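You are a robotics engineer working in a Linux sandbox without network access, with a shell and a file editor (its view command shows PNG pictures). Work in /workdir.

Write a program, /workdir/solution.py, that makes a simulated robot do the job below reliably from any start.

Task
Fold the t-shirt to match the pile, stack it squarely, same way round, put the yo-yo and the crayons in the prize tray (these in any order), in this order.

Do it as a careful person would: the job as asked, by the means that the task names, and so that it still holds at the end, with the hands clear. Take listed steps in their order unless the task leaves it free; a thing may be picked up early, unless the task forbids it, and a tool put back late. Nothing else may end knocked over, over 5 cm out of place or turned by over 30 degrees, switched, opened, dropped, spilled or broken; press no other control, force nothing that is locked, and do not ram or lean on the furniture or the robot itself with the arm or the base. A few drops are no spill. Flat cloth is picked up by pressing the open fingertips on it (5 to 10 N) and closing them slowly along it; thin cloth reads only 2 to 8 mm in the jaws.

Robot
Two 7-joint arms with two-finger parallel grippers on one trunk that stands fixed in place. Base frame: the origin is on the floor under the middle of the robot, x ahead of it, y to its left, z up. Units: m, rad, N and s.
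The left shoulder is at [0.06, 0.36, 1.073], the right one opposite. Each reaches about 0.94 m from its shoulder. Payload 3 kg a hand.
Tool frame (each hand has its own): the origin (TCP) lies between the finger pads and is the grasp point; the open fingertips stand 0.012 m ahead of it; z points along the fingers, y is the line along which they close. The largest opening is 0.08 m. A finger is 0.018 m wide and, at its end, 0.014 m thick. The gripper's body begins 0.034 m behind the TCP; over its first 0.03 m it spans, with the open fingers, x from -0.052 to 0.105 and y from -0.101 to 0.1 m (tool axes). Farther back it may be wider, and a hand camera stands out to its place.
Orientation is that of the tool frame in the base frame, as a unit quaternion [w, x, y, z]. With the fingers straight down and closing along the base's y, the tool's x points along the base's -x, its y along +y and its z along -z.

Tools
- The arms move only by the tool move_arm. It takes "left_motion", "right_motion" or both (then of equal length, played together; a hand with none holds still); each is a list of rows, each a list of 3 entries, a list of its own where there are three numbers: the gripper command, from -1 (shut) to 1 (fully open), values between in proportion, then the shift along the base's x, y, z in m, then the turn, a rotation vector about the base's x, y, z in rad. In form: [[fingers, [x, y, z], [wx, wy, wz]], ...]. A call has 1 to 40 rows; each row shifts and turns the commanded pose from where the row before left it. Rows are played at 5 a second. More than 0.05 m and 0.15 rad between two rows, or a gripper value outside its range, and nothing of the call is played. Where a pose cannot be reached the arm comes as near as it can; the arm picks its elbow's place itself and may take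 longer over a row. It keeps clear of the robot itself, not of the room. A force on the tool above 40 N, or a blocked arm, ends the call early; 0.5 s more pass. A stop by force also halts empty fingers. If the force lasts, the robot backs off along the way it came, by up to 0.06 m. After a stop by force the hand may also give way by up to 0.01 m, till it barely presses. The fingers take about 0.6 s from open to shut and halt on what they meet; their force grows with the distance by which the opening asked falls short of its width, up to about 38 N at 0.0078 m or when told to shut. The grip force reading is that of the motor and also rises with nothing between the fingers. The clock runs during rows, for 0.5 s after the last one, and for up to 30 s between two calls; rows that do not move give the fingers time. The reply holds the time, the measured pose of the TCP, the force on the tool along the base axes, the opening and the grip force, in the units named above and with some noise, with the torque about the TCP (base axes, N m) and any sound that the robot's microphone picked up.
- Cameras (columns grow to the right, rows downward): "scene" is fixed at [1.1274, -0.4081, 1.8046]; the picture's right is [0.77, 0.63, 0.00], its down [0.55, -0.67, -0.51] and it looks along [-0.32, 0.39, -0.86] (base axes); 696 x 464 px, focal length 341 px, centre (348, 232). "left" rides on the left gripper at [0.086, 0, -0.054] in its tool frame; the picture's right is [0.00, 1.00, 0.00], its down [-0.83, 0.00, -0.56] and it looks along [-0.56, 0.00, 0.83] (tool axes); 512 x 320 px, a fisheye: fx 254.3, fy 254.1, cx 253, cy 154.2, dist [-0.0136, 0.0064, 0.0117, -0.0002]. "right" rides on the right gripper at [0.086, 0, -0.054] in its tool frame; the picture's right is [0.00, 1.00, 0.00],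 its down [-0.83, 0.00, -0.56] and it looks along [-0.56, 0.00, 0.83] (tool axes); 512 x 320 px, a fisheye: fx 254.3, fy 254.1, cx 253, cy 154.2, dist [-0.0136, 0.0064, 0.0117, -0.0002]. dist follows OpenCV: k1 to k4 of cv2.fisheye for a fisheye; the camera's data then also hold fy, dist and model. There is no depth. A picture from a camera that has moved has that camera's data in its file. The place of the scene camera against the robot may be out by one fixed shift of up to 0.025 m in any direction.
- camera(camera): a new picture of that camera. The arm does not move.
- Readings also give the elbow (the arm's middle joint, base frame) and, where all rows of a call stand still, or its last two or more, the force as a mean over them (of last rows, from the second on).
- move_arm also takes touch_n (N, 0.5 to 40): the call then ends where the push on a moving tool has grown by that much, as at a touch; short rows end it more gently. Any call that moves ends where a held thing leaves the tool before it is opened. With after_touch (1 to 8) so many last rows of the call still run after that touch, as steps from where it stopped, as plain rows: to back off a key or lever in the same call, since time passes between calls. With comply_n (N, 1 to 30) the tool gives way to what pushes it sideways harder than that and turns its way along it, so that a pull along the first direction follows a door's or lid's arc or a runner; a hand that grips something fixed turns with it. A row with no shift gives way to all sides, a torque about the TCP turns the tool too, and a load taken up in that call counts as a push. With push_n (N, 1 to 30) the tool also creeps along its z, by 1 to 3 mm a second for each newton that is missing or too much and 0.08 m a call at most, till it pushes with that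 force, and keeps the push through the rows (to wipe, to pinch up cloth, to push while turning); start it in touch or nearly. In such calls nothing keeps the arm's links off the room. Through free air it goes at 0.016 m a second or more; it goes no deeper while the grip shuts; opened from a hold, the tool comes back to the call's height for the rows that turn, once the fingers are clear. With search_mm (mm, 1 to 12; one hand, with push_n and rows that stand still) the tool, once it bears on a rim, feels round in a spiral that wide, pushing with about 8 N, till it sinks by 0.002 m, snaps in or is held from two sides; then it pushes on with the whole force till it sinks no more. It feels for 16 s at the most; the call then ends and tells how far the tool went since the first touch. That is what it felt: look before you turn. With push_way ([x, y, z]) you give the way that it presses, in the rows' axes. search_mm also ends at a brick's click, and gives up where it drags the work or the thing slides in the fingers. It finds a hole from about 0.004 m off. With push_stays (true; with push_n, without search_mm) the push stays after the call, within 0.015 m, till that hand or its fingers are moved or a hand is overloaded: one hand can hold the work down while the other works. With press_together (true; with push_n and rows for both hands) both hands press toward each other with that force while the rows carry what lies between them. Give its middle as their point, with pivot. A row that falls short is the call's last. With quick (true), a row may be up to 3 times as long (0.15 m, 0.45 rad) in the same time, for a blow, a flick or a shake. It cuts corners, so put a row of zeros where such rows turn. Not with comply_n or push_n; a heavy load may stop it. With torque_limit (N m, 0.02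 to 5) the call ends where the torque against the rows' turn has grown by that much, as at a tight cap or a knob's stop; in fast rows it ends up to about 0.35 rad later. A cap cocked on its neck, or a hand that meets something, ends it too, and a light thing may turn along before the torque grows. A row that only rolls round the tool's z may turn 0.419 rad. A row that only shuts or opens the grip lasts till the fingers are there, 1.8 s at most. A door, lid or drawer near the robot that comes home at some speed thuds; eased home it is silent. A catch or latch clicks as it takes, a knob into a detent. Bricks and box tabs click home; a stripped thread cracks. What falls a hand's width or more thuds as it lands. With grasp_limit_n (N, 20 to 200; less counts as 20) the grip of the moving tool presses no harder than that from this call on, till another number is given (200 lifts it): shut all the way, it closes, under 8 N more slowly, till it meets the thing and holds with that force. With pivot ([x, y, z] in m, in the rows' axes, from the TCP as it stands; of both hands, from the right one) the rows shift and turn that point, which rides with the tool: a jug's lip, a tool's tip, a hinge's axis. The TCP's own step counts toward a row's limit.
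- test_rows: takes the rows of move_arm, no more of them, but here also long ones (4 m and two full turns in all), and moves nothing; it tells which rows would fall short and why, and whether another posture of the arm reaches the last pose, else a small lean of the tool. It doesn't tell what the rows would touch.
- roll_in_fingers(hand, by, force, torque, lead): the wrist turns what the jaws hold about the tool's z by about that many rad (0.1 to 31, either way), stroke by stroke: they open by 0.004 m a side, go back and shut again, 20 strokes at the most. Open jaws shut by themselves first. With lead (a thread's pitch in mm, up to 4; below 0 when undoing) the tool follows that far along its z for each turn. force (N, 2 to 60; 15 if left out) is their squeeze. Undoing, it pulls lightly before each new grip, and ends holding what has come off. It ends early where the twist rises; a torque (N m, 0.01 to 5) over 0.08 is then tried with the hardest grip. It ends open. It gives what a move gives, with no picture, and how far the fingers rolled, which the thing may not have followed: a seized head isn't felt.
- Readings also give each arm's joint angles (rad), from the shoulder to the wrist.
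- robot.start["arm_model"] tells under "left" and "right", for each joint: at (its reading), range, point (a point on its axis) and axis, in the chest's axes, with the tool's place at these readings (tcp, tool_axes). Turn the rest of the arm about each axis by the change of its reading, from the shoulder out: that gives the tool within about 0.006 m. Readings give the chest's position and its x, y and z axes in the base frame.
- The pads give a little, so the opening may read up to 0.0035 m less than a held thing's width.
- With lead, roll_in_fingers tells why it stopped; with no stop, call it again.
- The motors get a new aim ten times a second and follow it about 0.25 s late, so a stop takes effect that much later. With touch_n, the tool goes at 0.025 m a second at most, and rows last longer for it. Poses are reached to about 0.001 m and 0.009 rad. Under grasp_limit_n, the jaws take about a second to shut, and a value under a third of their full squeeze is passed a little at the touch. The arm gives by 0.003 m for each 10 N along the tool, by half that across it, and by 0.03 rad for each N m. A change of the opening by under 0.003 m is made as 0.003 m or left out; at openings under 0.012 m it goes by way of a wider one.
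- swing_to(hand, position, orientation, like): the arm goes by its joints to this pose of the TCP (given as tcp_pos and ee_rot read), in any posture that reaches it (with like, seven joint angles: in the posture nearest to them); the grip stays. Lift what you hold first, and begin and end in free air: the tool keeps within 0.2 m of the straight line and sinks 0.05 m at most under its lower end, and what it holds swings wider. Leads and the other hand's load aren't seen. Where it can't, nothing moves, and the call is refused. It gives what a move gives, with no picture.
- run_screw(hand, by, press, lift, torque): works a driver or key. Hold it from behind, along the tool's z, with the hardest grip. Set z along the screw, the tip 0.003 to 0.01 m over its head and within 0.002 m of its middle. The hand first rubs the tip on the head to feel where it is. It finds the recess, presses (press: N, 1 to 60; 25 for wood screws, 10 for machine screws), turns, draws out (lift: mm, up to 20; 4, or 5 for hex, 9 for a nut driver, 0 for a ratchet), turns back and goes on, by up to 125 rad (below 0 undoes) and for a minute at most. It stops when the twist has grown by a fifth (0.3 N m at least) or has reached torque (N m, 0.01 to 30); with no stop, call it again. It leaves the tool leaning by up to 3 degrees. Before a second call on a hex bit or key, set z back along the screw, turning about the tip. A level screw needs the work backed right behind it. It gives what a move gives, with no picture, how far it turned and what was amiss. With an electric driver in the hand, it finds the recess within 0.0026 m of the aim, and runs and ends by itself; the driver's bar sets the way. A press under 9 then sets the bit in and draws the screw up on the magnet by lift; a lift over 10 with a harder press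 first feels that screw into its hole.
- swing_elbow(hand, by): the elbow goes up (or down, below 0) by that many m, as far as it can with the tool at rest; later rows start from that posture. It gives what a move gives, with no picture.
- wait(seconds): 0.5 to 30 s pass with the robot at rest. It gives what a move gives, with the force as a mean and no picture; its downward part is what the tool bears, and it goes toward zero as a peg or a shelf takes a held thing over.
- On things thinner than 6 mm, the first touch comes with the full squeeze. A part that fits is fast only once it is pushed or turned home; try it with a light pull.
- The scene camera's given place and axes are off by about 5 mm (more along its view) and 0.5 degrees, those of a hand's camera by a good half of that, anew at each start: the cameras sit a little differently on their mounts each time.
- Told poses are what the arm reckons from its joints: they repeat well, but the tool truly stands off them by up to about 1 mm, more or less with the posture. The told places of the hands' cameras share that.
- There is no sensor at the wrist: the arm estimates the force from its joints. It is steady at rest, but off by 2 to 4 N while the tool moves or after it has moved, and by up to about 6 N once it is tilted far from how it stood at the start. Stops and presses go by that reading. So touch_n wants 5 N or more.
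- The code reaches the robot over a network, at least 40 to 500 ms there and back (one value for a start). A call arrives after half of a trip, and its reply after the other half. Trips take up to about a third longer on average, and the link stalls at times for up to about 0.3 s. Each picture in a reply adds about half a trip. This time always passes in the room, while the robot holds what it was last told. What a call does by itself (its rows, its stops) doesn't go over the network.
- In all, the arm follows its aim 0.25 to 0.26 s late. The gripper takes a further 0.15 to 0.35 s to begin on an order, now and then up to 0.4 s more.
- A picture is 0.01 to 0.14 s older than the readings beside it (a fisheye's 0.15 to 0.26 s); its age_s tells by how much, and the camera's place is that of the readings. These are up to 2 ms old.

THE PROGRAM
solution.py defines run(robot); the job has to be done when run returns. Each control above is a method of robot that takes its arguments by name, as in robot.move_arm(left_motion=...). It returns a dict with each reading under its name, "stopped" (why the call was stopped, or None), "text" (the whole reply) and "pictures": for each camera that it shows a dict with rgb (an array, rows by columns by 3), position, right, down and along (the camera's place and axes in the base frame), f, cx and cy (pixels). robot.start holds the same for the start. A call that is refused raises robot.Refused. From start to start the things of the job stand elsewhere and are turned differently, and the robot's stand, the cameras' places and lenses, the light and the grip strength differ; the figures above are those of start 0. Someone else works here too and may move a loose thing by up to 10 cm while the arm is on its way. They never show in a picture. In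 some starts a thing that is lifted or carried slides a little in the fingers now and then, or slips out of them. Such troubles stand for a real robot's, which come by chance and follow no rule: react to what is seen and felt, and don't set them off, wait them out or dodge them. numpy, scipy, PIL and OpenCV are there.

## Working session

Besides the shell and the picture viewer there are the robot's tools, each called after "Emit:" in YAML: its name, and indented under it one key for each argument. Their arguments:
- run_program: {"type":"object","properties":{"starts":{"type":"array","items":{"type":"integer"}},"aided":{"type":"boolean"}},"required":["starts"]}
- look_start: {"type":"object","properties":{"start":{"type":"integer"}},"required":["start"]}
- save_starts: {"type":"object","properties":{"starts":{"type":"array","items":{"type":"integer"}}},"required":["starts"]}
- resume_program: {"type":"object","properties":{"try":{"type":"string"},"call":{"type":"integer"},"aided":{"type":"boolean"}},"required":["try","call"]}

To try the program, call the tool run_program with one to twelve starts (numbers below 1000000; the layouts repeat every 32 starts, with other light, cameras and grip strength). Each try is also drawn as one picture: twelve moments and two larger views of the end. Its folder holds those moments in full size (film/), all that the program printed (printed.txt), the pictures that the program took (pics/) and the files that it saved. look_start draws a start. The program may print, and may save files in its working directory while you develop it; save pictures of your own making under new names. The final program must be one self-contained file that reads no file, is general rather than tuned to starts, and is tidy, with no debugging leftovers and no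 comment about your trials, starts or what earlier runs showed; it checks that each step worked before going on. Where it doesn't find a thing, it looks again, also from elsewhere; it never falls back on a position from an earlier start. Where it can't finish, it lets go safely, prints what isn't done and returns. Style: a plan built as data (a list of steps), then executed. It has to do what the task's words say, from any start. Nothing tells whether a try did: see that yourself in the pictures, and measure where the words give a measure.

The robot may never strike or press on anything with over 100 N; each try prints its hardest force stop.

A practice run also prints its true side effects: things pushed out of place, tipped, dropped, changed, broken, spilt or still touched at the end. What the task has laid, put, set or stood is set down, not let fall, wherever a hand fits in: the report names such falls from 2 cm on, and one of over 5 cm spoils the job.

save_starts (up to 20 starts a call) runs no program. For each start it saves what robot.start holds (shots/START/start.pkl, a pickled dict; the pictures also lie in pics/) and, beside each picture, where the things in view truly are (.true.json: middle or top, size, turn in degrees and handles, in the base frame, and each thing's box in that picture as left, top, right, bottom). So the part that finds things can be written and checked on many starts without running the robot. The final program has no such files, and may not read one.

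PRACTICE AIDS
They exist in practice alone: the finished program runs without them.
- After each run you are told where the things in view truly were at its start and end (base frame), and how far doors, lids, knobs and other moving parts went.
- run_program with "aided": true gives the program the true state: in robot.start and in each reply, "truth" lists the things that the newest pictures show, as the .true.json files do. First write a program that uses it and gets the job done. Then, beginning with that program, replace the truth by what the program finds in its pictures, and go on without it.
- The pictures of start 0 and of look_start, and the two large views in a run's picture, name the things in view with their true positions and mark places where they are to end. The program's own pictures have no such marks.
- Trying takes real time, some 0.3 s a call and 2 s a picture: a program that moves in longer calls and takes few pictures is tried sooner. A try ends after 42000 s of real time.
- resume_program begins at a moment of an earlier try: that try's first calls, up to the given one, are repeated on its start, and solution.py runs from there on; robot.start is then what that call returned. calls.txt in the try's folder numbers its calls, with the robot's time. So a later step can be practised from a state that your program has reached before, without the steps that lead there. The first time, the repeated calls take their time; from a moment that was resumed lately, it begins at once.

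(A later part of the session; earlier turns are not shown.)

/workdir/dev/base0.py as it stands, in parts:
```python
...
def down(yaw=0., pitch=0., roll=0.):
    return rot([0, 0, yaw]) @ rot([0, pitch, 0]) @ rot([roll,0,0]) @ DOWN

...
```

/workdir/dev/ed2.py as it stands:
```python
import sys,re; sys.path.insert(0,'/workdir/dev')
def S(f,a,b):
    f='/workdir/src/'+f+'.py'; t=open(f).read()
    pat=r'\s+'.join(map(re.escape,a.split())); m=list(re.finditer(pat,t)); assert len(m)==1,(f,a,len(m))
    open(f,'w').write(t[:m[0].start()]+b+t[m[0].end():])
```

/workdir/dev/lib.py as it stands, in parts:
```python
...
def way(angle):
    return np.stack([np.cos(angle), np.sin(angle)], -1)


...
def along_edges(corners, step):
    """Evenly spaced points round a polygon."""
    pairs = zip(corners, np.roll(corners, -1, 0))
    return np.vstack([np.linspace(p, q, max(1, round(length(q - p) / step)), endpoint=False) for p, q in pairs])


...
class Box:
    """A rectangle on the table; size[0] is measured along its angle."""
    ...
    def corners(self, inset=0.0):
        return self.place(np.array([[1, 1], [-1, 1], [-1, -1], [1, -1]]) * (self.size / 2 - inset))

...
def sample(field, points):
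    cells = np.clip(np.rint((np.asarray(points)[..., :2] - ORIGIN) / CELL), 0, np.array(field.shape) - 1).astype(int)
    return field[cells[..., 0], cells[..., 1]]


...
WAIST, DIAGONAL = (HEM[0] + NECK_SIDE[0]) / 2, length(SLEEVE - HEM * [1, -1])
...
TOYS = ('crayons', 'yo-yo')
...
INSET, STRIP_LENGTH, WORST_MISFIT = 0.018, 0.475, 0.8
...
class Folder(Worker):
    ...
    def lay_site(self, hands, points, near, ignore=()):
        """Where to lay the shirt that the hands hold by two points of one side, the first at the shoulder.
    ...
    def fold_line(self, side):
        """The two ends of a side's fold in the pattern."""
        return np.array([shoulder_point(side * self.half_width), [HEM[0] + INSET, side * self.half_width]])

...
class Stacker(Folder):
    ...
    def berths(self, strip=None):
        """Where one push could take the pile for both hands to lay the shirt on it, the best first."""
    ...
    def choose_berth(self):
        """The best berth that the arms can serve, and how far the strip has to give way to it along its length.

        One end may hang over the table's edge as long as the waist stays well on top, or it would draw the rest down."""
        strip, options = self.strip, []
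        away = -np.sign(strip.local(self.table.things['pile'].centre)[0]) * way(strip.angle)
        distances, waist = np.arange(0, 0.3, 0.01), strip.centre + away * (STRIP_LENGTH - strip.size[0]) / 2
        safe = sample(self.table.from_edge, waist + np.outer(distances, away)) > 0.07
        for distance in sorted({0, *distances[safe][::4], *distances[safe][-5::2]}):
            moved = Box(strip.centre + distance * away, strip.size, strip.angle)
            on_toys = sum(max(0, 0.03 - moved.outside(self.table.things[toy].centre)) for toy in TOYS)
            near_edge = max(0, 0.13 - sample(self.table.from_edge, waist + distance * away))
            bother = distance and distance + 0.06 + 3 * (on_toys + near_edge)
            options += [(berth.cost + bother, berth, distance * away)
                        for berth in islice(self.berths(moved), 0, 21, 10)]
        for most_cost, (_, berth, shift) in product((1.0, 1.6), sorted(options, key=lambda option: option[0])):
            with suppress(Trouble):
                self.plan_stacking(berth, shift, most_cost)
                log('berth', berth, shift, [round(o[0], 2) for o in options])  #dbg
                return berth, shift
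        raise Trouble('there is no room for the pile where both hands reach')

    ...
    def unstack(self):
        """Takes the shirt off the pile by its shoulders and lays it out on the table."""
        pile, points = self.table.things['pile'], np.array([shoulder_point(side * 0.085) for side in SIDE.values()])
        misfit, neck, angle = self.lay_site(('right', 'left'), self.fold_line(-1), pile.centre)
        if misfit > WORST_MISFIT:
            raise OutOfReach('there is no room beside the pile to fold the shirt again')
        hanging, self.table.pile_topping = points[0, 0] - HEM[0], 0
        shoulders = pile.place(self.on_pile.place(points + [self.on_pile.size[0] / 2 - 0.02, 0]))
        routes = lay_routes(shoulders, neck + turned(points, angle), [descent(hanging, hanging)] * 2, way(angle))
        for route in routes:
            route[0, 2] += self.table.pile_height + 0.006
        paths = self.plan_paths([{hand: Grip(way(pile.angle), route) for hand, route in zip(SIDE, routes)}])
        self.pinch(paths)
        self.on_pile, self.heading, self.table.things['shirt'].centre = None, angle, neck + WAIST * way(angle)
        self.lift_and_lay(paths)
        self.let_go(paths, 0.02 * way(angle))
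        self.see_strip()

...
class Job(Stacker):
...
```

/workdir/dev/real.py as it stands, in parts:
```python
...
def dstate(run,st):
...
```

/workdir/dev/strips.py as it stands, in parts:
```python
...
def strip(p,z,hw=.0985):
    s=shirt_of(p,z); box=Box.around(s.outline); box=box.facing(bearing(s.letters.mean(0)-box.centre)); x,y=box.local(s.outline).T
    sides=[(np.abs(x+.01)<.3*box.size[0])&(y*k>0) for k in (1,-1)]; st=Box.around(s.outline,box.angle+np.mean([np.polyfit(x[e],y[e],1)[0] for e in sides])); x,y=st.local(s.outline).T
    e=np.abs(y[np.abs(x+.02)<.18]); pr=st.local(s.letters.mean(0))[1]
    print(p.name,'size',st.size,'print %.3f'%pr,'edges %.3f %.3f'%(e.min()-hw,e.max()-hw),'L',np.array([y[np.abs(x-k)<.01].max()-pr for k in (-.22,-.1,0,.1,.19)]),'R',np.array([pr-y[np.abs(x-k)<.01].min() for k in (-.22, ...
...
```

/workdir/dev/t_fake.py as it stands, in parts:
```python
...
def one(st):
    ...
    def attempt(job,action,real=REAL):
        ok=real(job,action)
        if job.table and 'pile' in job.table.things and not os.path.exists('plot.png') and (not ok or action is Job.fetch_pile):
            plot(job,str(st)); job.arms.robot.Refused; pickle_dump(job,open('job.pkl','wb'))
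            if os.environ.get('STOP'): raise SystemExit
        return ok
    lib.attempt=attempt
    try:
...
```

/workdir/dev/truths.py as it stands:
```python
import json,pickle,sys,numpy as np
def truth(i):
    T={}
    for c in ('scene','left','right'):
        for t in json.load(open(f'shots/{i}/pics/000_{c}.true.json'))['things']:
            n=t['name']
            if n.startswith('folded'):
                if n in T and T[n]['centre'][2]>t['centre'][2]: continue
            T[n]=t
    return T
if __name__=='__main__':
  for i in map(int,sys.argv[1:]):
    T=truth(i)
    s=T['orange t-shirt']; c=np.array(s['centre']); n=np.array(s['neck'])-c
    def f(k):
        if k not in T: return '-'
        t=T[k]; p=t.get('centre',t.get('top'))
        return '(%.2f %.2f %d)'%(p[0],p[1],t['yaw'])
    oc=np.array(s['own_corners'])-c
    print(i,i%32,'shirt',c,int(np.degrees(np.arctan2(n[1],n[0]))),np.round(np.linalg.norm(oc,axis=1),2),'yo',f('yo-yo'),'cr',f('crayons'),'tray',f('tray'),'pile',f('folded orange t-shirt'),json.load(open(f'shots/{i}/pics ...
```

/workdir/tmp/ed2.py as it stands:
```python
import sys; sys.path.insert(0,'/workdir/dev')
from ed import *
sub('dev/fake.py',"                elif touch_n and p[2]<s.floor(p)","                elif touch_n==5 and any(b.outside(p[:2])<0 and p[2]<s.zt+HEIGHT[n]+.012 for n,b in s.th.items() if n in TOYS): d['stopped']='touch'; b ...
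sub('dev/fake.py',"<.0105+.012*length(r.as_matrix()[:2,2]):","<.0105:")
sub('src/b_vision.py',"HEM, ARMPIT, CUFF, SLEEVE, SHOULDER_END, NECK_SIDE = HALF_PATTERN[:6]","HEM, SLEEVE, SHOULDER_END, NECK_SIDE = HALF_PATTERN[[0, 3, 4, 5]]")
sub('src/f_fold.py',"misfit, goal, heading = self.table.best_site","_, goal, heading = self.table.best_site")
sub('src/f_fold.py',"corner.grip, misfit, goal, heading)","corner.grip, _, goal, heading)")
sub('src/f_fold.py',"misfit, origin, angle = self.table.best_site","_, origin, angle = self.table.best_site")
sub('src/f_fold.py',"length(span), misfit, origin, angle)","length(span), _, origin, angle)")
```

```bash
cd /workdir && ls -la tmp/f_start{101,321,353}/log.txt; grep -h "^berth" tmp/f_start{101,321,353}/log.txt | cut -c1-200; grep -E "^(101|321|353) " tmp/fake_040.txt; OMP_NUM_THREADS=1 python3 dev/t_fake.py 101 321 353 416 418 40 360 400 226 | cut -c1-260; grep -H "^berth" tmp/f_start{101,321,353}/log.txt | cut -c1-200
```

```text
-rw-r--r-- 1 agent agent 11877 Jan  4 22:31 tmp/f_start101/log.txt
-rw-r--r-- 1 agent agent 20809 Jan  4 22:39 tmp/f_start321/log.txt
-rw-r--r-- 1 agent agent 20994 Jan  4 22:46 tmp/f_start353/log.txt
berth None
berth None
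berth None
101 5s sim60  toys0 off[-0.024  0.658] Trouble: the pile cannot be brought to where both hands reach it|Not done: choose where to spread the shirt; move the toys out of the way; lay the shirt flat; fold its sides under; see that they are even; slide the pile t
321 4s sim61  toys0 off[0.05  0.656] Trouble: the pile cannot be brought to where both hands reach it|Not done: choose where to spread the shirt; move the toys out of the way; lay the shirt flat; fold its sides under; see that they are even; slide the pile to 
353 4s sim62  toys0 off[0.05  0.656] Trouble: the pile cannot be brought to where both hands reach it|Not done: choose where to spread the shirt; move the toys out of the way; lay the shirt flat; fold its sides under; see that they are even; slide the pile to 
416 27s sim438 cr17 yr17 diag!crayons flat!leaf side strip one!edge turned cr21 yr21 toys2 off[0.014 0.005] All done.
418 30s sim434 cr17 yr17 diag flat side strip one!edge turned cr21 yr21 toys2 off[0.013 0.004] All done.
40 31s sim436 cr17 yr17 diag flat side strip one!edge turned cr17 cr29 yr21 toys2 off[0.014 0.004] All done.
360 28s sim415 cr17 yr17 diag flat side strip one!edge turned cr21 yr21 toys2 off[0.014 0.006] All done.
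400 5s sim59  toys0 off[0.013 0.683] Trouble: the pile cannot be brought to where both hands reach it|Not done: choose where to spread the shirt; move the toys out of the way; lay the shirt flat; fold its sides under; see that they are even; slide the pile to 
226 26s sim454 cr17 yr17 diag flat side strip one!edge turned cr17 cr21 yr21 toys2 off[0.014 0.005] All done.
tmp/f_start101/log.txt:berth None
tmp/f_start321/log.txt:berth None
tmp/f_start353/log.txt:berth None
```

```bash
cd /workdir && grep -E "^(berth|plan_lay)" tmp/f_start226/log.txt | cut -c1-200; cat > tmp/a2.py <<'E'
import sys,time; sys.path.insert(0,'/workdir/dev')
from real import *
from multiprocessing import Pool
def one(a):
    b,st=a
    job=dstate('%s_start%d'%a,400); out=[b,st]
    job.berth=next(job.berths(),None)
    m,neck,a=job.lay_site(('right','left'),job.fold_line(-1),job.home.centre,TOYS); out+=[round(m,2),neck,round(a,2)]
    for n,p in zip(TOYS,([.72,-.62],[.8,-.62])): job.table.things[n].centre=np.array(p)
    job.strip=job.strips[0] if job.strips else Box(neck+WAIST*way(a),np.array([.485,.21]),a)
    job.shirt=type('S',(),{'outline':along_edges(job.strip.corners(),.005)}); job.table.things['shirt']=job.strip; lib.log=lambda *a:0
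    try:
        t=time.time(); be,sh=job.choose_berth(); out+=[be.centre,round(be.angle,2),sh,sample(job.table.from_edge,job.strip.centre+sh),round(time.time()-t)]
        job.table.things['pile']=be; out+=['unstack',job.lay_site(('right','left'),job.fold_line(-1),be.centre)]
    except Trouble as e: out+=[e]
    return out
with Pool(2) as p:
    for r in p.map(one,[(b,s) for b in ('054','055') for s in (416,418,226,1026,360,40)]): print(*r)
E
python3 tmp/a2.py
```

```text
berth Box(centre=array([ 0.428, -0.357]), size=array([0.24 , 0.215]), angle=np.float64(-0.03345369750719396))
plan_lay ('right', 'left') 0.3703113361404353 [ 0.475 -0.45 ] -1.7066629492855236 [-0.991  0.135]
berth Box(centre=array([ 0.428, -0.457]), size=array([0.24 , 0.215]), angle=np.float64(0.26654630249280603)) [0.026 0.168] [np.float64(1.04), np.float64(1.04), np.float64(1.08)]
054 416 0.55 [ 0.475 -0.495] 4.73 [ 0.386 -0.473] 0.16 [0.008 0.19 ] 0.107499994 2 unstack (np.float64(1.0434249883257256), array([ 0.52 , -0.405]), np.float64(4.728012709323775))
054 418 0.57 [ 0.46  -0.495] 4.61 [ 0.401 -0.455] 0.3 [-0.007  0.2  ] 0.102992244 2 unstack (np.float64(1.04322160016932), array([ 0.505, -0.39 ]), np.float64(4.6051783706974785))
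054 226 0.91 [ 0.49 -0.54] 4.6 [ 0.42  -0.471] 0.3 [0.025 0.229] 0.06696899 2 unstack (np.float64(1.5088440217180374), array([ 0.55 , -0.435]), np.float64(4.751731840772753))
054 1026 0.91 [ 0.475 -0.555] 4.6 [ 0.421 -0.468] 0.3 [0.028 0.248] 0.06696899 2 unstack (np.float64(1.5212290166481726), array([ 0.565, -0.435]), np.float64(4.748694638707573))
054 360 0.4 [ 0.52  -0.465] 4.75 [ 0.433 -0.465] 0.3 [0.003 0.16 ] 0.1475 3 unstack (np.float64(0.7299695371825735), array([ 0.73, -0.33]), np.float64(5.651431633528604))
054 40 0.41 [ 0.565 -0.435] 4.75 [ 0.482 -0.417] 0.31 [0.004 0.16 ] 0.145 2 unstack (np.float64(0.7234331487014284), array([ 0.775, -0.27 ]), np.float64(5.646858080878287))
055 416 0.55 [ 0.475 -0.495] 4.73 [ 0.386 -0.474] 0.16 [0.  0.2] 0.1175 3 unstack (np.float64(1.0415352155465756), array([ 0.52 , -0.405]), np.float64(4.728012709323775))
055 418 0.58 [ 0.46  -0.495] 4.6 [ 0.381 -0.475] 0.15 [-0.002  0.16 ] 0.12348449 2 unstack (np.float64(0.9052981964791313), array([ 0.505, -0.405]), np.float64(4.599335927898063))
055 226 0.91 [ 0.49 -0.54] 4.6 there is no room for the pile where both hands reach
055 1026 0.91 [ 0.49 -0.54] 4.6 [ 0.421 -0.469] 0.3 [0.033 0.228] 0.067461245 2 unstack (np.float64(1.4840351216624392), array([ 0.565, -0.435]), np.float64(4.747909139344054))
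055 360 0.41 [ 0.52  -0.465] 4.75 [ 0.433 -0.466] 0.3 [0.004 0.16 ] 0.13499999 2 unstack (np.float64(0.7190486937900293), array([ 0.73, -0.33]), np.float64(5.650831565078361))
055 40 0.41 [ 0.565 -0.435] 4.74 [ 0.482 -0.417] 0.31 [-0.01  0.2 ] 0.13 2 unstack (np.float64(0.7616462438945585), array([ 0.775, -0.27 ]), np.float64(5.6409526397549286))
```

```bash
cd /workdir && python3 - <<'E'
import sys; sys.path.insert(0,'dev')
from ed2 import S
S('g_stack','misfit > WORST_MISFIT','misfit > 0.85 * WORST_MISFIT')
S('g_stack',"One end may hang over the table's edge as long as the waist stays well on top, or it would draw the rest down.","One end may hang over the table's edge, but not so far that it would draw the rest down.")
t=open('dev/t_fake.py').read()
t=t.replace("        return ok\n","        if ok and action is Job.check_stack: r.events.append('U%.2f'%job.lay_site(('right','left'),job.fold_line(-1),job.table.things['pile'].centre)[0])\n        return ok\n")
open('dev/t_fake.py','w').write(t)
E
python3 dev/wrap.py; python3 dev/build.py lib; cp solution.py tmp/solution_dbg_041.py; python3 dev/build.py final; awk 'length>120' solution.py; grep -c dbg solution.py; python3 -m pyflakes solution.py 2>&1 | head; python3 -c "import solution"; wc -l solution.py; cp -r src old/src_041; cp solution.py old/solution_final_041.py; head -20 dev/lib.py | cut -c1-100; (OMP_NUM_THREADS=1 nohup nice python3 dev/t_fake.py all > tmp/fake_041.txt 2>&1 &)
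```

```text
0
python3.13: No module named pyflakes
1842 solution.py
"""Fold a t-shirt like those on its pile, stack it there, then put the two toys in the prize tray.""
from collections import Counter
from contextlib import suppress
from dataclasses import dataclass
from functools import partial
from itertools import islice, product
import re
from typing import Callable
import os, pickle, sys, time  #dbg

import cv2
import numpy as np
from scipy import ndimage
from scipy.spatial import cKDTree
from scipy.spatial.transform import Rotation
LOG = open('log.txt', 'w') if os.path.basename(os.path.dirname(os.getcwd())) == 'runs' else None  #d
DBG = os.environ.get('DBG')  #dbg
def log(*a): print(*a, file=LOG or sys.stdout, flush=True)  #dbg
np.set_printoptions(precision=3, suppress=True, linewidth=200)  #dbg
```

Emit:
run_program:
  starts: [426,427,428,429,430,431,432,433,434,435,436,437]

```text
start 426: the program ran to its end; ended at 577 s after 223 calls; force stops 0; side effects: none; picture: runs/056_start426/film.png
truly, at the start (base frame, m): orange t-shirt middle [0.551, 0.571, 0.772], its own corners (two of the hem, then the upper outer ends) [[0.571, 0.515, 0.751], [0.526, 0.544, 0.747], [0.585, 0.579, 0.747], [0.405, 0.578, 0.753]], the middle of its top edge [0.515, 0.613, 0.747], 21% lying open; yo-yo middle [0.794, 0.453, 0.761], turned -78.0 degrees; tray top [0.804, -0.193, 0.749], turned -101.0 degrees; crayons middle [0.784, 0.591, 0.755], turned -109.0 degrees; folded orange t-shirt middle [0.567, -0.173, 0.777], turned -88.0 degrees; folded orange t-shirt middle [0.565, -0.181, 0.756], turned -91.0 degrees
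truly, at the end (base frame, m): orange t-shirt middle [0.558, -0.165, 0.8], its own corners (two of the hem, then the upper outer ends) [[0.674, -0.08, 0.789], [0.68, -0.222, 0.795], [0.59, -0.168, 0.791], [0.609, -0.153, 0.796]], the middle of its top edge [0.672, -0.167, 0.796], 28% lying open; yo-yo middle [0.809, -0.164, 0.765], turned -67.0 degrees; tray top [0.804, -0.193, 0.749], turned -101.0 degrees; crayons middle [0.792, -0.226, 0.759], turned 7.0 degrees
Trouble: a move ended early (stopped in row 22 (left hand): the held thing left the tool; the commanded pose is now the measured one)
Trouble: a move ended early (stopped in row 6 (left hand): the held thing left the tool; the commanded pose is now the measured one)
Trouble: a move ended early (stopped in row 8 (left hand): the held thing left the tool; the commanded pose is now the measured one)
Trouble: a move ended early (stopped in row 4 (right hand): the held thing left the tool; the commanded pose is now the measured one)
All done.

start 427: the program ran to its end; ended at 465 s after 170 calls; force stops 0; side effects: none; picture: runs/056_start427/film.png
truly, at the start (base frame, m): orange t-shirt middle [0.526, 0.204, 0.765], its own corners (two of the hem, then the upper outer ends) [[0.545, 0.148, 0.744], [0.5, 0.177, 0.74], [0.56, 0.212, 0.74], [0.38, 0.212, 0.746]], the middle of its top edge [0.49, 0.246, 0.74], 20% lying open; yo-yo middle [0.724, 0.125, 0.755], turned -153.0 degrees; tray top [0.927, -0.41, 0.743], turned -90.0 degrees; crayons middle [0.707, 0.384, 0.749], turned -72.0 degrees; folded orange t-shirt middle [0.58, -0.447, 0.77], turned -92.0 degrees; folded orange t-shirt middle [0.578, -0.462, 0.749], turned -94.0 degrees
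truly, at the end (base frame, m): orange t-shirt middle [0.563, -0.437, 0.796], its own corners (two of the hem, then the upper outer ends) [[0.669, -0.396, 0.783], [0.664, -0.447, 0.8], [0.583, -0.467, 0.804], [0.613, -0.449, 0.813]], the middle of its top edge [0.693, -0.426, 0.778], 28% lying open; yo-yo middle [0.908, -0.376, 0.759], turned -79.0 degrees; tray top [0.927, -0.41, 0.743], turned -90.0 degrees; crayons middle [0.925, -0.446, 0.753], turned 0.0 degrees
All done.

start 428: the program ran to its end; ended at 1008 s after 323 calls; force stops 0; side effects: none; picture: runs/056_start428/film.png
truly, at the start (base frame, m): orange t-shirt middle [0.607, 0.15, 0.765], its own corners (two of the hem, then the upper outer ends) [[0.63, 0.095, 0.744], [0.583, 0.121, 0.74], [0.64, 0.159, 0.74], [0.461, 0.148, 0.746]], the middle of its top edge [0.569, 0.19, 0.74], 20% lying open; yo-yo middle [0.795, 0.015, 0.754], turned 123.0 degrees; tray top [0.832, -0.519, 0.742], turned -132.0 degrees; crayons middle [0.805, 0.224, 0.748], turned -90.0 degrees; pizza box leaflet middle [0.98, 0.061, 0.871], turned -96.0 degrees; folded orange t-shirt middle [0.521, -0.526, 0.77], turned -103.0 degrees
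truly, at the end (base frame, m): orange t-shirt middle [0.523, -0.525, 0.795], its own corners (two of the hem, then the upper outer ends) [[0.66, -0.483, 0.794], [0.628, -0.621, 0.792], [0.552, -0.555, 0.788], [0.55, -0.545, 0.785]], the middle of its top edge [0.633, -0.547, 0.787], 27% lying open; yo-yo middle [0.849, -0.504, 0.758], turned -30.0 degrees; tray top [0.831, -0.52, 0.742], turned -132.0 degrees; crayons middle [0.807, -0.553, 0.752], turned -61.0 degrees
Trouble: the shirt does not lie neatly
Trouble: the cloth is out of reach
Trouble: the shirt does not lie flat
Trouble: a move ended early (stopped in row 5 (right hand): the held thing left the tool; the commanded pose is now the measured one)
All done.

start 429: the program ran to its end; ended at 502 s after 176 calls; force stops 0; side effects: none; picture: runs/056_start429/film.png
truly, at the start (base frame, m): orange t-shirt middle [0.509, 0.267, 0.764], its own corners (two of the hem, then the upper outer ends) [[0.54, 0.215, 0.744], [0.49, 0.235, 0.74], [0.541, 0.281, 0.739], [0.365, 0.244, 0.745]], the middle of its top edge [0.466, 0.301, 0.74], 20% lying open; yo-yo middle [0.722, 0.235, 0.754], turned 54.0 degrees; tray top [0.83, -0.353, 0.742], turned -81.0 degrees; crayons middle [0.691, 0.403, 0.748], turned -96.0 degrees; folded orange t-shirt middle [0.467, -0.398, 0.769], turned -101.0 degrees; folded orange t-shirt middle [0.463, -0.411, 0.748], turned -103.0 degrees
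truly, at the end (base frame, m): orange t-shirt middle [0.464, -0.394, 0.793], its own corners (two of the hem, then the upper outer ends) [[0.593, -0.339, 0.784], [0.555, -0.501, 0.793], [0.493, -0.413, 0.784], [0.519, -0.396, 0.794]], the middle of its top edge [0.583, -0.404, 0.781], 28% lying open; yo-yo middle [0.835, -0.384, 0.758], turned 38.0 degrees; tray top [0.83, -0.353, 0.742], turned -81.0 degrees; crayons middle [0.831, -0.319, 0.752], turned -152.0 degrees
All done.

start 430: the program ran to its end; ended at 509 s after 184 calls; force stops 0; side effects: none; picture: runs/056_start430/film.png
truly, at the start (base frame, m): orange t-shirt middle [0.521, 0.129, 0.76], its own corners (two of the hem, then the upper outer ends) [[0.546, 0.075, 0.74], [0.498, 0.1, 0.736], [0.554, 0.14, 0.735], [0.375, 0.122, 0.741]], the middle of its top edge [0.481, 0.168, 0.736], 21% lying open; yo-yo middle [0.666, 0.004, 0.75], turned 26.0 degrees; tray top [0.824, -0.624, 0.738], turned -121.0 degrees; crayons middle [0.74, 0.225, 0.744], turned 58.0 degrees; pizza box leaflet middle [0.916, 0.065, 0.867], turned -95.0 degrees; folded orange t-shirt middle [0.459, -0.534, 0.765], turned -85.0 degrees
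truly, at the end (base frame, m): orange t-shirt middle [0.463, -0.542, 0.788], its own corners (two of the hem, then the upper outer ends) [[0.583, -0.478, 0.783], [0.6, -0.578, 0.791], [0.499, -0.539, 0.781], [0.506, -0.521, 0.789]], the middle of its top edge [0.573, -0.54, 0.79], 28% lying open; yo-yo middle [0.805, -0.651, 0.754], turned 88.0 degrees; tray top [0.824, -0.624, 0.738], turned -121.0 degrees; crayons middle [0.841, -0.595, 0.748], turned -8.0 degrees
Trouble: a move ended early (stopped in row 6 (right hand): the held thing left the tool; the commanded pose is now the measured one)
All done.

start 431: the program ran to its end; ended at 538 s after 230 calls; force stops 0; side effects: none; picture: runs/056_start431/film.png
truly, at the start (base frame, m): orange t-shirt middle [0.525, 0.265, 0.768], its own corners (two of the hem, then the upper outer ends) [[0.552, 0.212, 0.747], [0.503, 0.234, 0.743], [0.557, 0.277, 0.743], [0.379, 0.251, 0.749]], the middle of its top edge [0.483, 0.301, 0.743], 21% lying open; yo-yo middle [0.72, 0.279, 0.758], turned 35.0 degrees; tray top [0.773, -0.448, 0.746], turned -66.0 degrees; crayons middle [0.711, 0.403, 0.752], turned 151.0 degrees; folded orange t-shirt middle [0.507, -0.369, 0.773], turned -77.0 degrees; folded orange t-shirt middle [0.509, -0.371, 0.752], turned -79.0 degrees; pizza box leaflet middle [0.879, 0.276, 0.874], turned -88.0 degrees
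truly, at the end (base frame, m): orange t-shirt middle [0.503, -0.378, 0.796], its own corners (two of the hem, then the upper outer ends) [[0.61, -0.292, 0.788], [0.637, -0.426, 0.806], [0.548, -0.386, 0.797], [0.549, -0.383, 0.807]], the middle of its top edge [0.609, -0.334, 0.798], 28% lying open; yo-yo middle [0.763, -0.421, 0.762], turned 29.0 degrees; tray top [0.774, -0.449, 0.746], turned -66.0 degrees; crayons middle [0.787, -0.486, 0.756], turned 23.0 degrees
Trouble: a move ended early (stopped in row 16 (left hand): the held thing left the tool; the commanded pose is now the measured one)
Trouble: a move ended early (stopped in row 8 (left hand): the held thing left the tool; the commanded pose is now the measured one)
Trouble: a move ended early (stopped in row 15 (left hand): the held thing left the tool; the commanded pose is now the measured one)
Trouble: a move ended early (stopped in row 5 (right hand): the held thing left the tool; the commanded pose is now the measured one)
Trouble: a move ended early (stopped in row 9 (left hand): the held thing left the tool; the commanded pose is now the measured one)
Trouble: the yo-yo is not in the jaws
All done.

start 432: the program ran to its end; ended at 485 s after 177 calls; force stops 0; side effects: none; picture: runs/056_start432/film.png
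truly, at the start (base frame, m): orange t-shirt middle [0.412, -0.084, 0.767], its own corners (two of the hem, then the upper outer ends) [[0.439, -0.137, 0.746], [0.391, -0.114, 0.742], [0.444, -0.071, 0.742], [0.267, -0.097, 0.747]], the middle of its top edge [0.37, -0.047, 0.742], 20% lying open; yo-yo middle [0.624, -0.147, 0.756], turned 154.0 degrees; tray top [0.705, -0.682, 0.744], turned -62.0 degrees; crayons middle [0.529, 0.087, 0.75], turned -93.0 degrees; pizza box leaflet middle [0.813, -0.068, 0.873], turned -86.0 degrees
truly, at the end (base frame, m): orange t-shirt middle [0.456, -0.797, 0.797], its own corners (two of the hem, then the upper outer ends) [[0.568, -0.764, 0.788], [0.593, -0.831, 0.784], [0.498, -0.794, 0.789], [0.509, -0.777, 0.809]], the middle of its top edge [0.567, -0.765, 0.797], 27% lying open; yo-yo middle [0.726, -0.72, 0.76], turned -150.0 degrees; tray top [0.706, -0.682, 0.744], turned -62.0 degrees; crayons middle [0.696, -0.66, 0.754], turned -144.0 degrees
All done.

start 433: the program ran to its end; ended at 558 s after 189 calls; force stops 0; side effects: none; picture: runs/056_start433/film.png
truly, at the start (base frame, m): orange t-shirt middle [0.559, 0.106, 0.767], its own corners (two of the hem, then the upper outer ends) [[0.573, 0.048, 0.746], [0.531, 0.081, 0.743], [0.593, 0.11, 0.742], [0.414, 0.127, 0.748]], the middle of its top edge [0.527, 0.151, 0.743], 20% lying open; yo-yo middle [0.753, -0.009, 0.757], turned -6.0 degrees; tray top [0.763, -0.587, 0.745], turned -93.0 degrees; crayons middle [0.764, 0.084, 0.751], turned 76.0 degrees
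truly, at the end (base frame, m): orange t-shirt middle [0.488, -0.644, 0.799], its own corners (two of the hem, then the upper outer ends) [[0.611, -0.61, 0.784], [0.567, -0.684, 0.788], [0.519, -0.708, 0.795], [0.519, -0.665, 0.809]], the middle of its top edge [0.609, -0.636, 0.784], 27% lying open; yo-yo middle [0.761, -0.624, 0.761], turned 64.0 degrees; tray top [0.763, -0.587, 0.745], turned -93.0 degrees; crayons middle [0.764, -0.555, 0.755], turned 1.0 degrees
All done.

start 434: the program ran to its end; ended at 446 s after 175 calls; force stops 0; side effects: none; picture: runs/056_start434/film.png
truly, at the start (base frame, m): orange t-shirt middle [0.472, 0.361, 0.764], its own corners (two of the hem, then the upper outer ends) [[0.501, 0.309, 0.744], [0.451, 0.33, 0.74], [0.504, 0.375, 0.739], [0.327, 0.344, 0.745]], the middle of its top edge [0.429, 0.397, 0.74], 20% lying open; yo-yo middle [0.694, 0.346, 0.754], turned 141.0 degrees; tray top [0.872, -0.316, 0.742], turned -88.0 degrees; crayons middle [0.605, 0.509, 0.748], turned -98.0 degrees; prize tray middle [0.872, -0.316, 0.753], turned -88.0 degrees; pizza box leaflet middle [0.862, 0.351, 0.871], turned -84.0 degrees; folded orange t-shirt middle [0.549, -0.403, 0.769], turned -90.0 degrees
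truly, at the end (base frame, m): orange t-shirt middle [0.545, -0.405, 0.792], its own corners (two of the hem, then the upper outer ends) [[0.663, -0.346, 0.787], [0.669, -0.459, 0.786], [0.575, -0.416, 0.787], [0.587, -0.401, 0.796]], the middle of its top edge [0.659, -0.397, 0.785], 28% lying open; yo-yo middle [0.863, -0.289, 0.758], turned -141.0 degrees; crayons middle [0.875, -0.347, 0.752], turned -158.0 degrees
All done.

start 435: the program ran to its end; ended at 445 s after 173 calls; force stops 0; side effects: none; picture: runs/056_start435/film.png
truly, at the start (base frame, m): orange t-shirt middle [0.467, 0.15, 0.771], its own corners (two of the hem, then the upper outer ends) [[0.486, 0.094, 0.75], [0.441, 0.123, 0.746], [0.501, 0.158, 0.746], [0.321, 0.16, 0.751]], the middle of its top edge [0.431, 0.193, 0.746], 20% lying open; yo-yo middle [0.658, 0.101, 0.76], turned -107.0 degrees; tray top [0.76, -0.482, 0.748], turned -118.0 degrees; crayons middle [0.692, 0.218, 0.754], turned -69.0 degrees; pizza box leaflet middle [0.854, 0.172, 0.877], turned -88.0 degrees
truly, at the end (base frame, m): orange t-shirt middle [0.479, -0.521, 0.8], its own corners (two of the hem, then the upper outer ends) [[0.566, -0.427, 0.798], [0.614, -0.529, 0.8], [0.531, -0.515, 0.792], [0.527, -0.513, 0.802]], the middle of its top edge [0.59, -0.487, 0.801], 27% lying open; yo-yo middle [0.781, -0.451, 0.764], turned 72.0 degrees; tray top [0.76, -0.482, 0.748], turned -118.0 degrees; crayons middle [0.743, -0.515, 0.758], turned -8.0 degrees
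All done.

start 436: the program ran to its end; ended at 465 s after 174 calls; force stops 0; side effects: none; picture: runs/056_start436/film.png
truly, at the start (base frame, m): orange t-shirt middle [0.414, 0.112, 0.775], its own corners (two of the hem, then the upper outer ends) [[0.428, 0.054, 0.754], [0.386, 0.088, 0.75], [0.449, 0.117, 0.75], [0.27, 0.134, 0.756]], the middle of its top edge [0.383, 0.158, 0.75], 21% lying open; yo-yo middle [0.592, 0.068, 0.765], turned 97.0 degrees; tray top [0.77, -0.476, 0.753], turned -80.0 degrees; crayons middle [0.654, 0.237, 0.759], turned -56.0 degrees; pizza box leaflet middle [0.817, 0.116, 0.881], turned -90.0 degrees
truly, at the end (base frame, m): orange t-shirt middle [0.431, -0.535, 0.804], its own corners (two of the hem, then the upper outer ends) [[0.561, -0.499, 0.795], [0.561, -0.595, 0.8], [0.457, -0.54, 0.798], [0.473, -0.521, 0.797]], the middle of its top edge [0.541, -0.546, 0.81], 27% lying open; yo-yo middle [0.766, -0.441, 0.769], turned -3.0 degrees; tray top [0.77, -0.476, 0.753], turned -80.0 degrees; crayons middle [0.779, -0.505, 0.763], turned 11.0 degrees
All done.

start 437: the program ran to its end; ended at 564 s after 203 calls; force stops 0; side effects: none; picture: runs/056_start437/film.png
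truly, at the start (base frame, m): orange t-shirt middle [0.581, 0.139, 0.775], its own corners (two of the hem, then the upper outer ends) [[0.605, 0.084, 0.754], [0.558, 0.11, 0.75], [0.615, 0.149, 0.749], [0.435, 0.135, 0.755]], the middle of its top edge [0.542, 0.178, 0.75], 21% lying open; yo-yo middle [0.749, 0.012, 0.764], turned -65.0 degrees; tray top [0.892, -0.49, 0.752], turned -106.0 degrees; crayons middle [0.83, 0.144, 0.758], turned -95.0 degrees; folded orange t-shirt middle [0.547, -0.512, 0.779], turned -78.0 degrees; pizza box leaflet middle [0.982, 0.082, 0.881], turned -94.0 degrees; folded orange t-shirt middle [0.549, -0.514, 0.758], turned -81.0 degrees
truly, at the end (base frame, m): orange t-shirt middle [0.558, -0.514, 0.802], its own corners (two of the hem, then the upper outer ends) [[0.669, -0.424, 0.798], [0.709, -0.559, 0.8], [0.579, -0.516, 0.794], [0.598, -0.486, 0.796]], the middle of its top edge [0.667, -0.483, 0.8], 29% lying open; yo-yo middle [0.86, -0.519, 0.768], turned 14.0 degrees; tray top [0.887, -0.491, 0.752], turned -107.0 degrees; crayons middle [0.903, -0.461, 0.762], turned -17.0 degrees
Trouble: the fingers did not meet the crayons
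Trouble: a move ended early (stopped in row 21 (left hand): the held thing left the tool; the commanded pose is now the measured one)
Trouble: a move ended early (stopped in row 6 (right hand): the held thing left the tool; the commanded pose is now the measured one)
All done.
```

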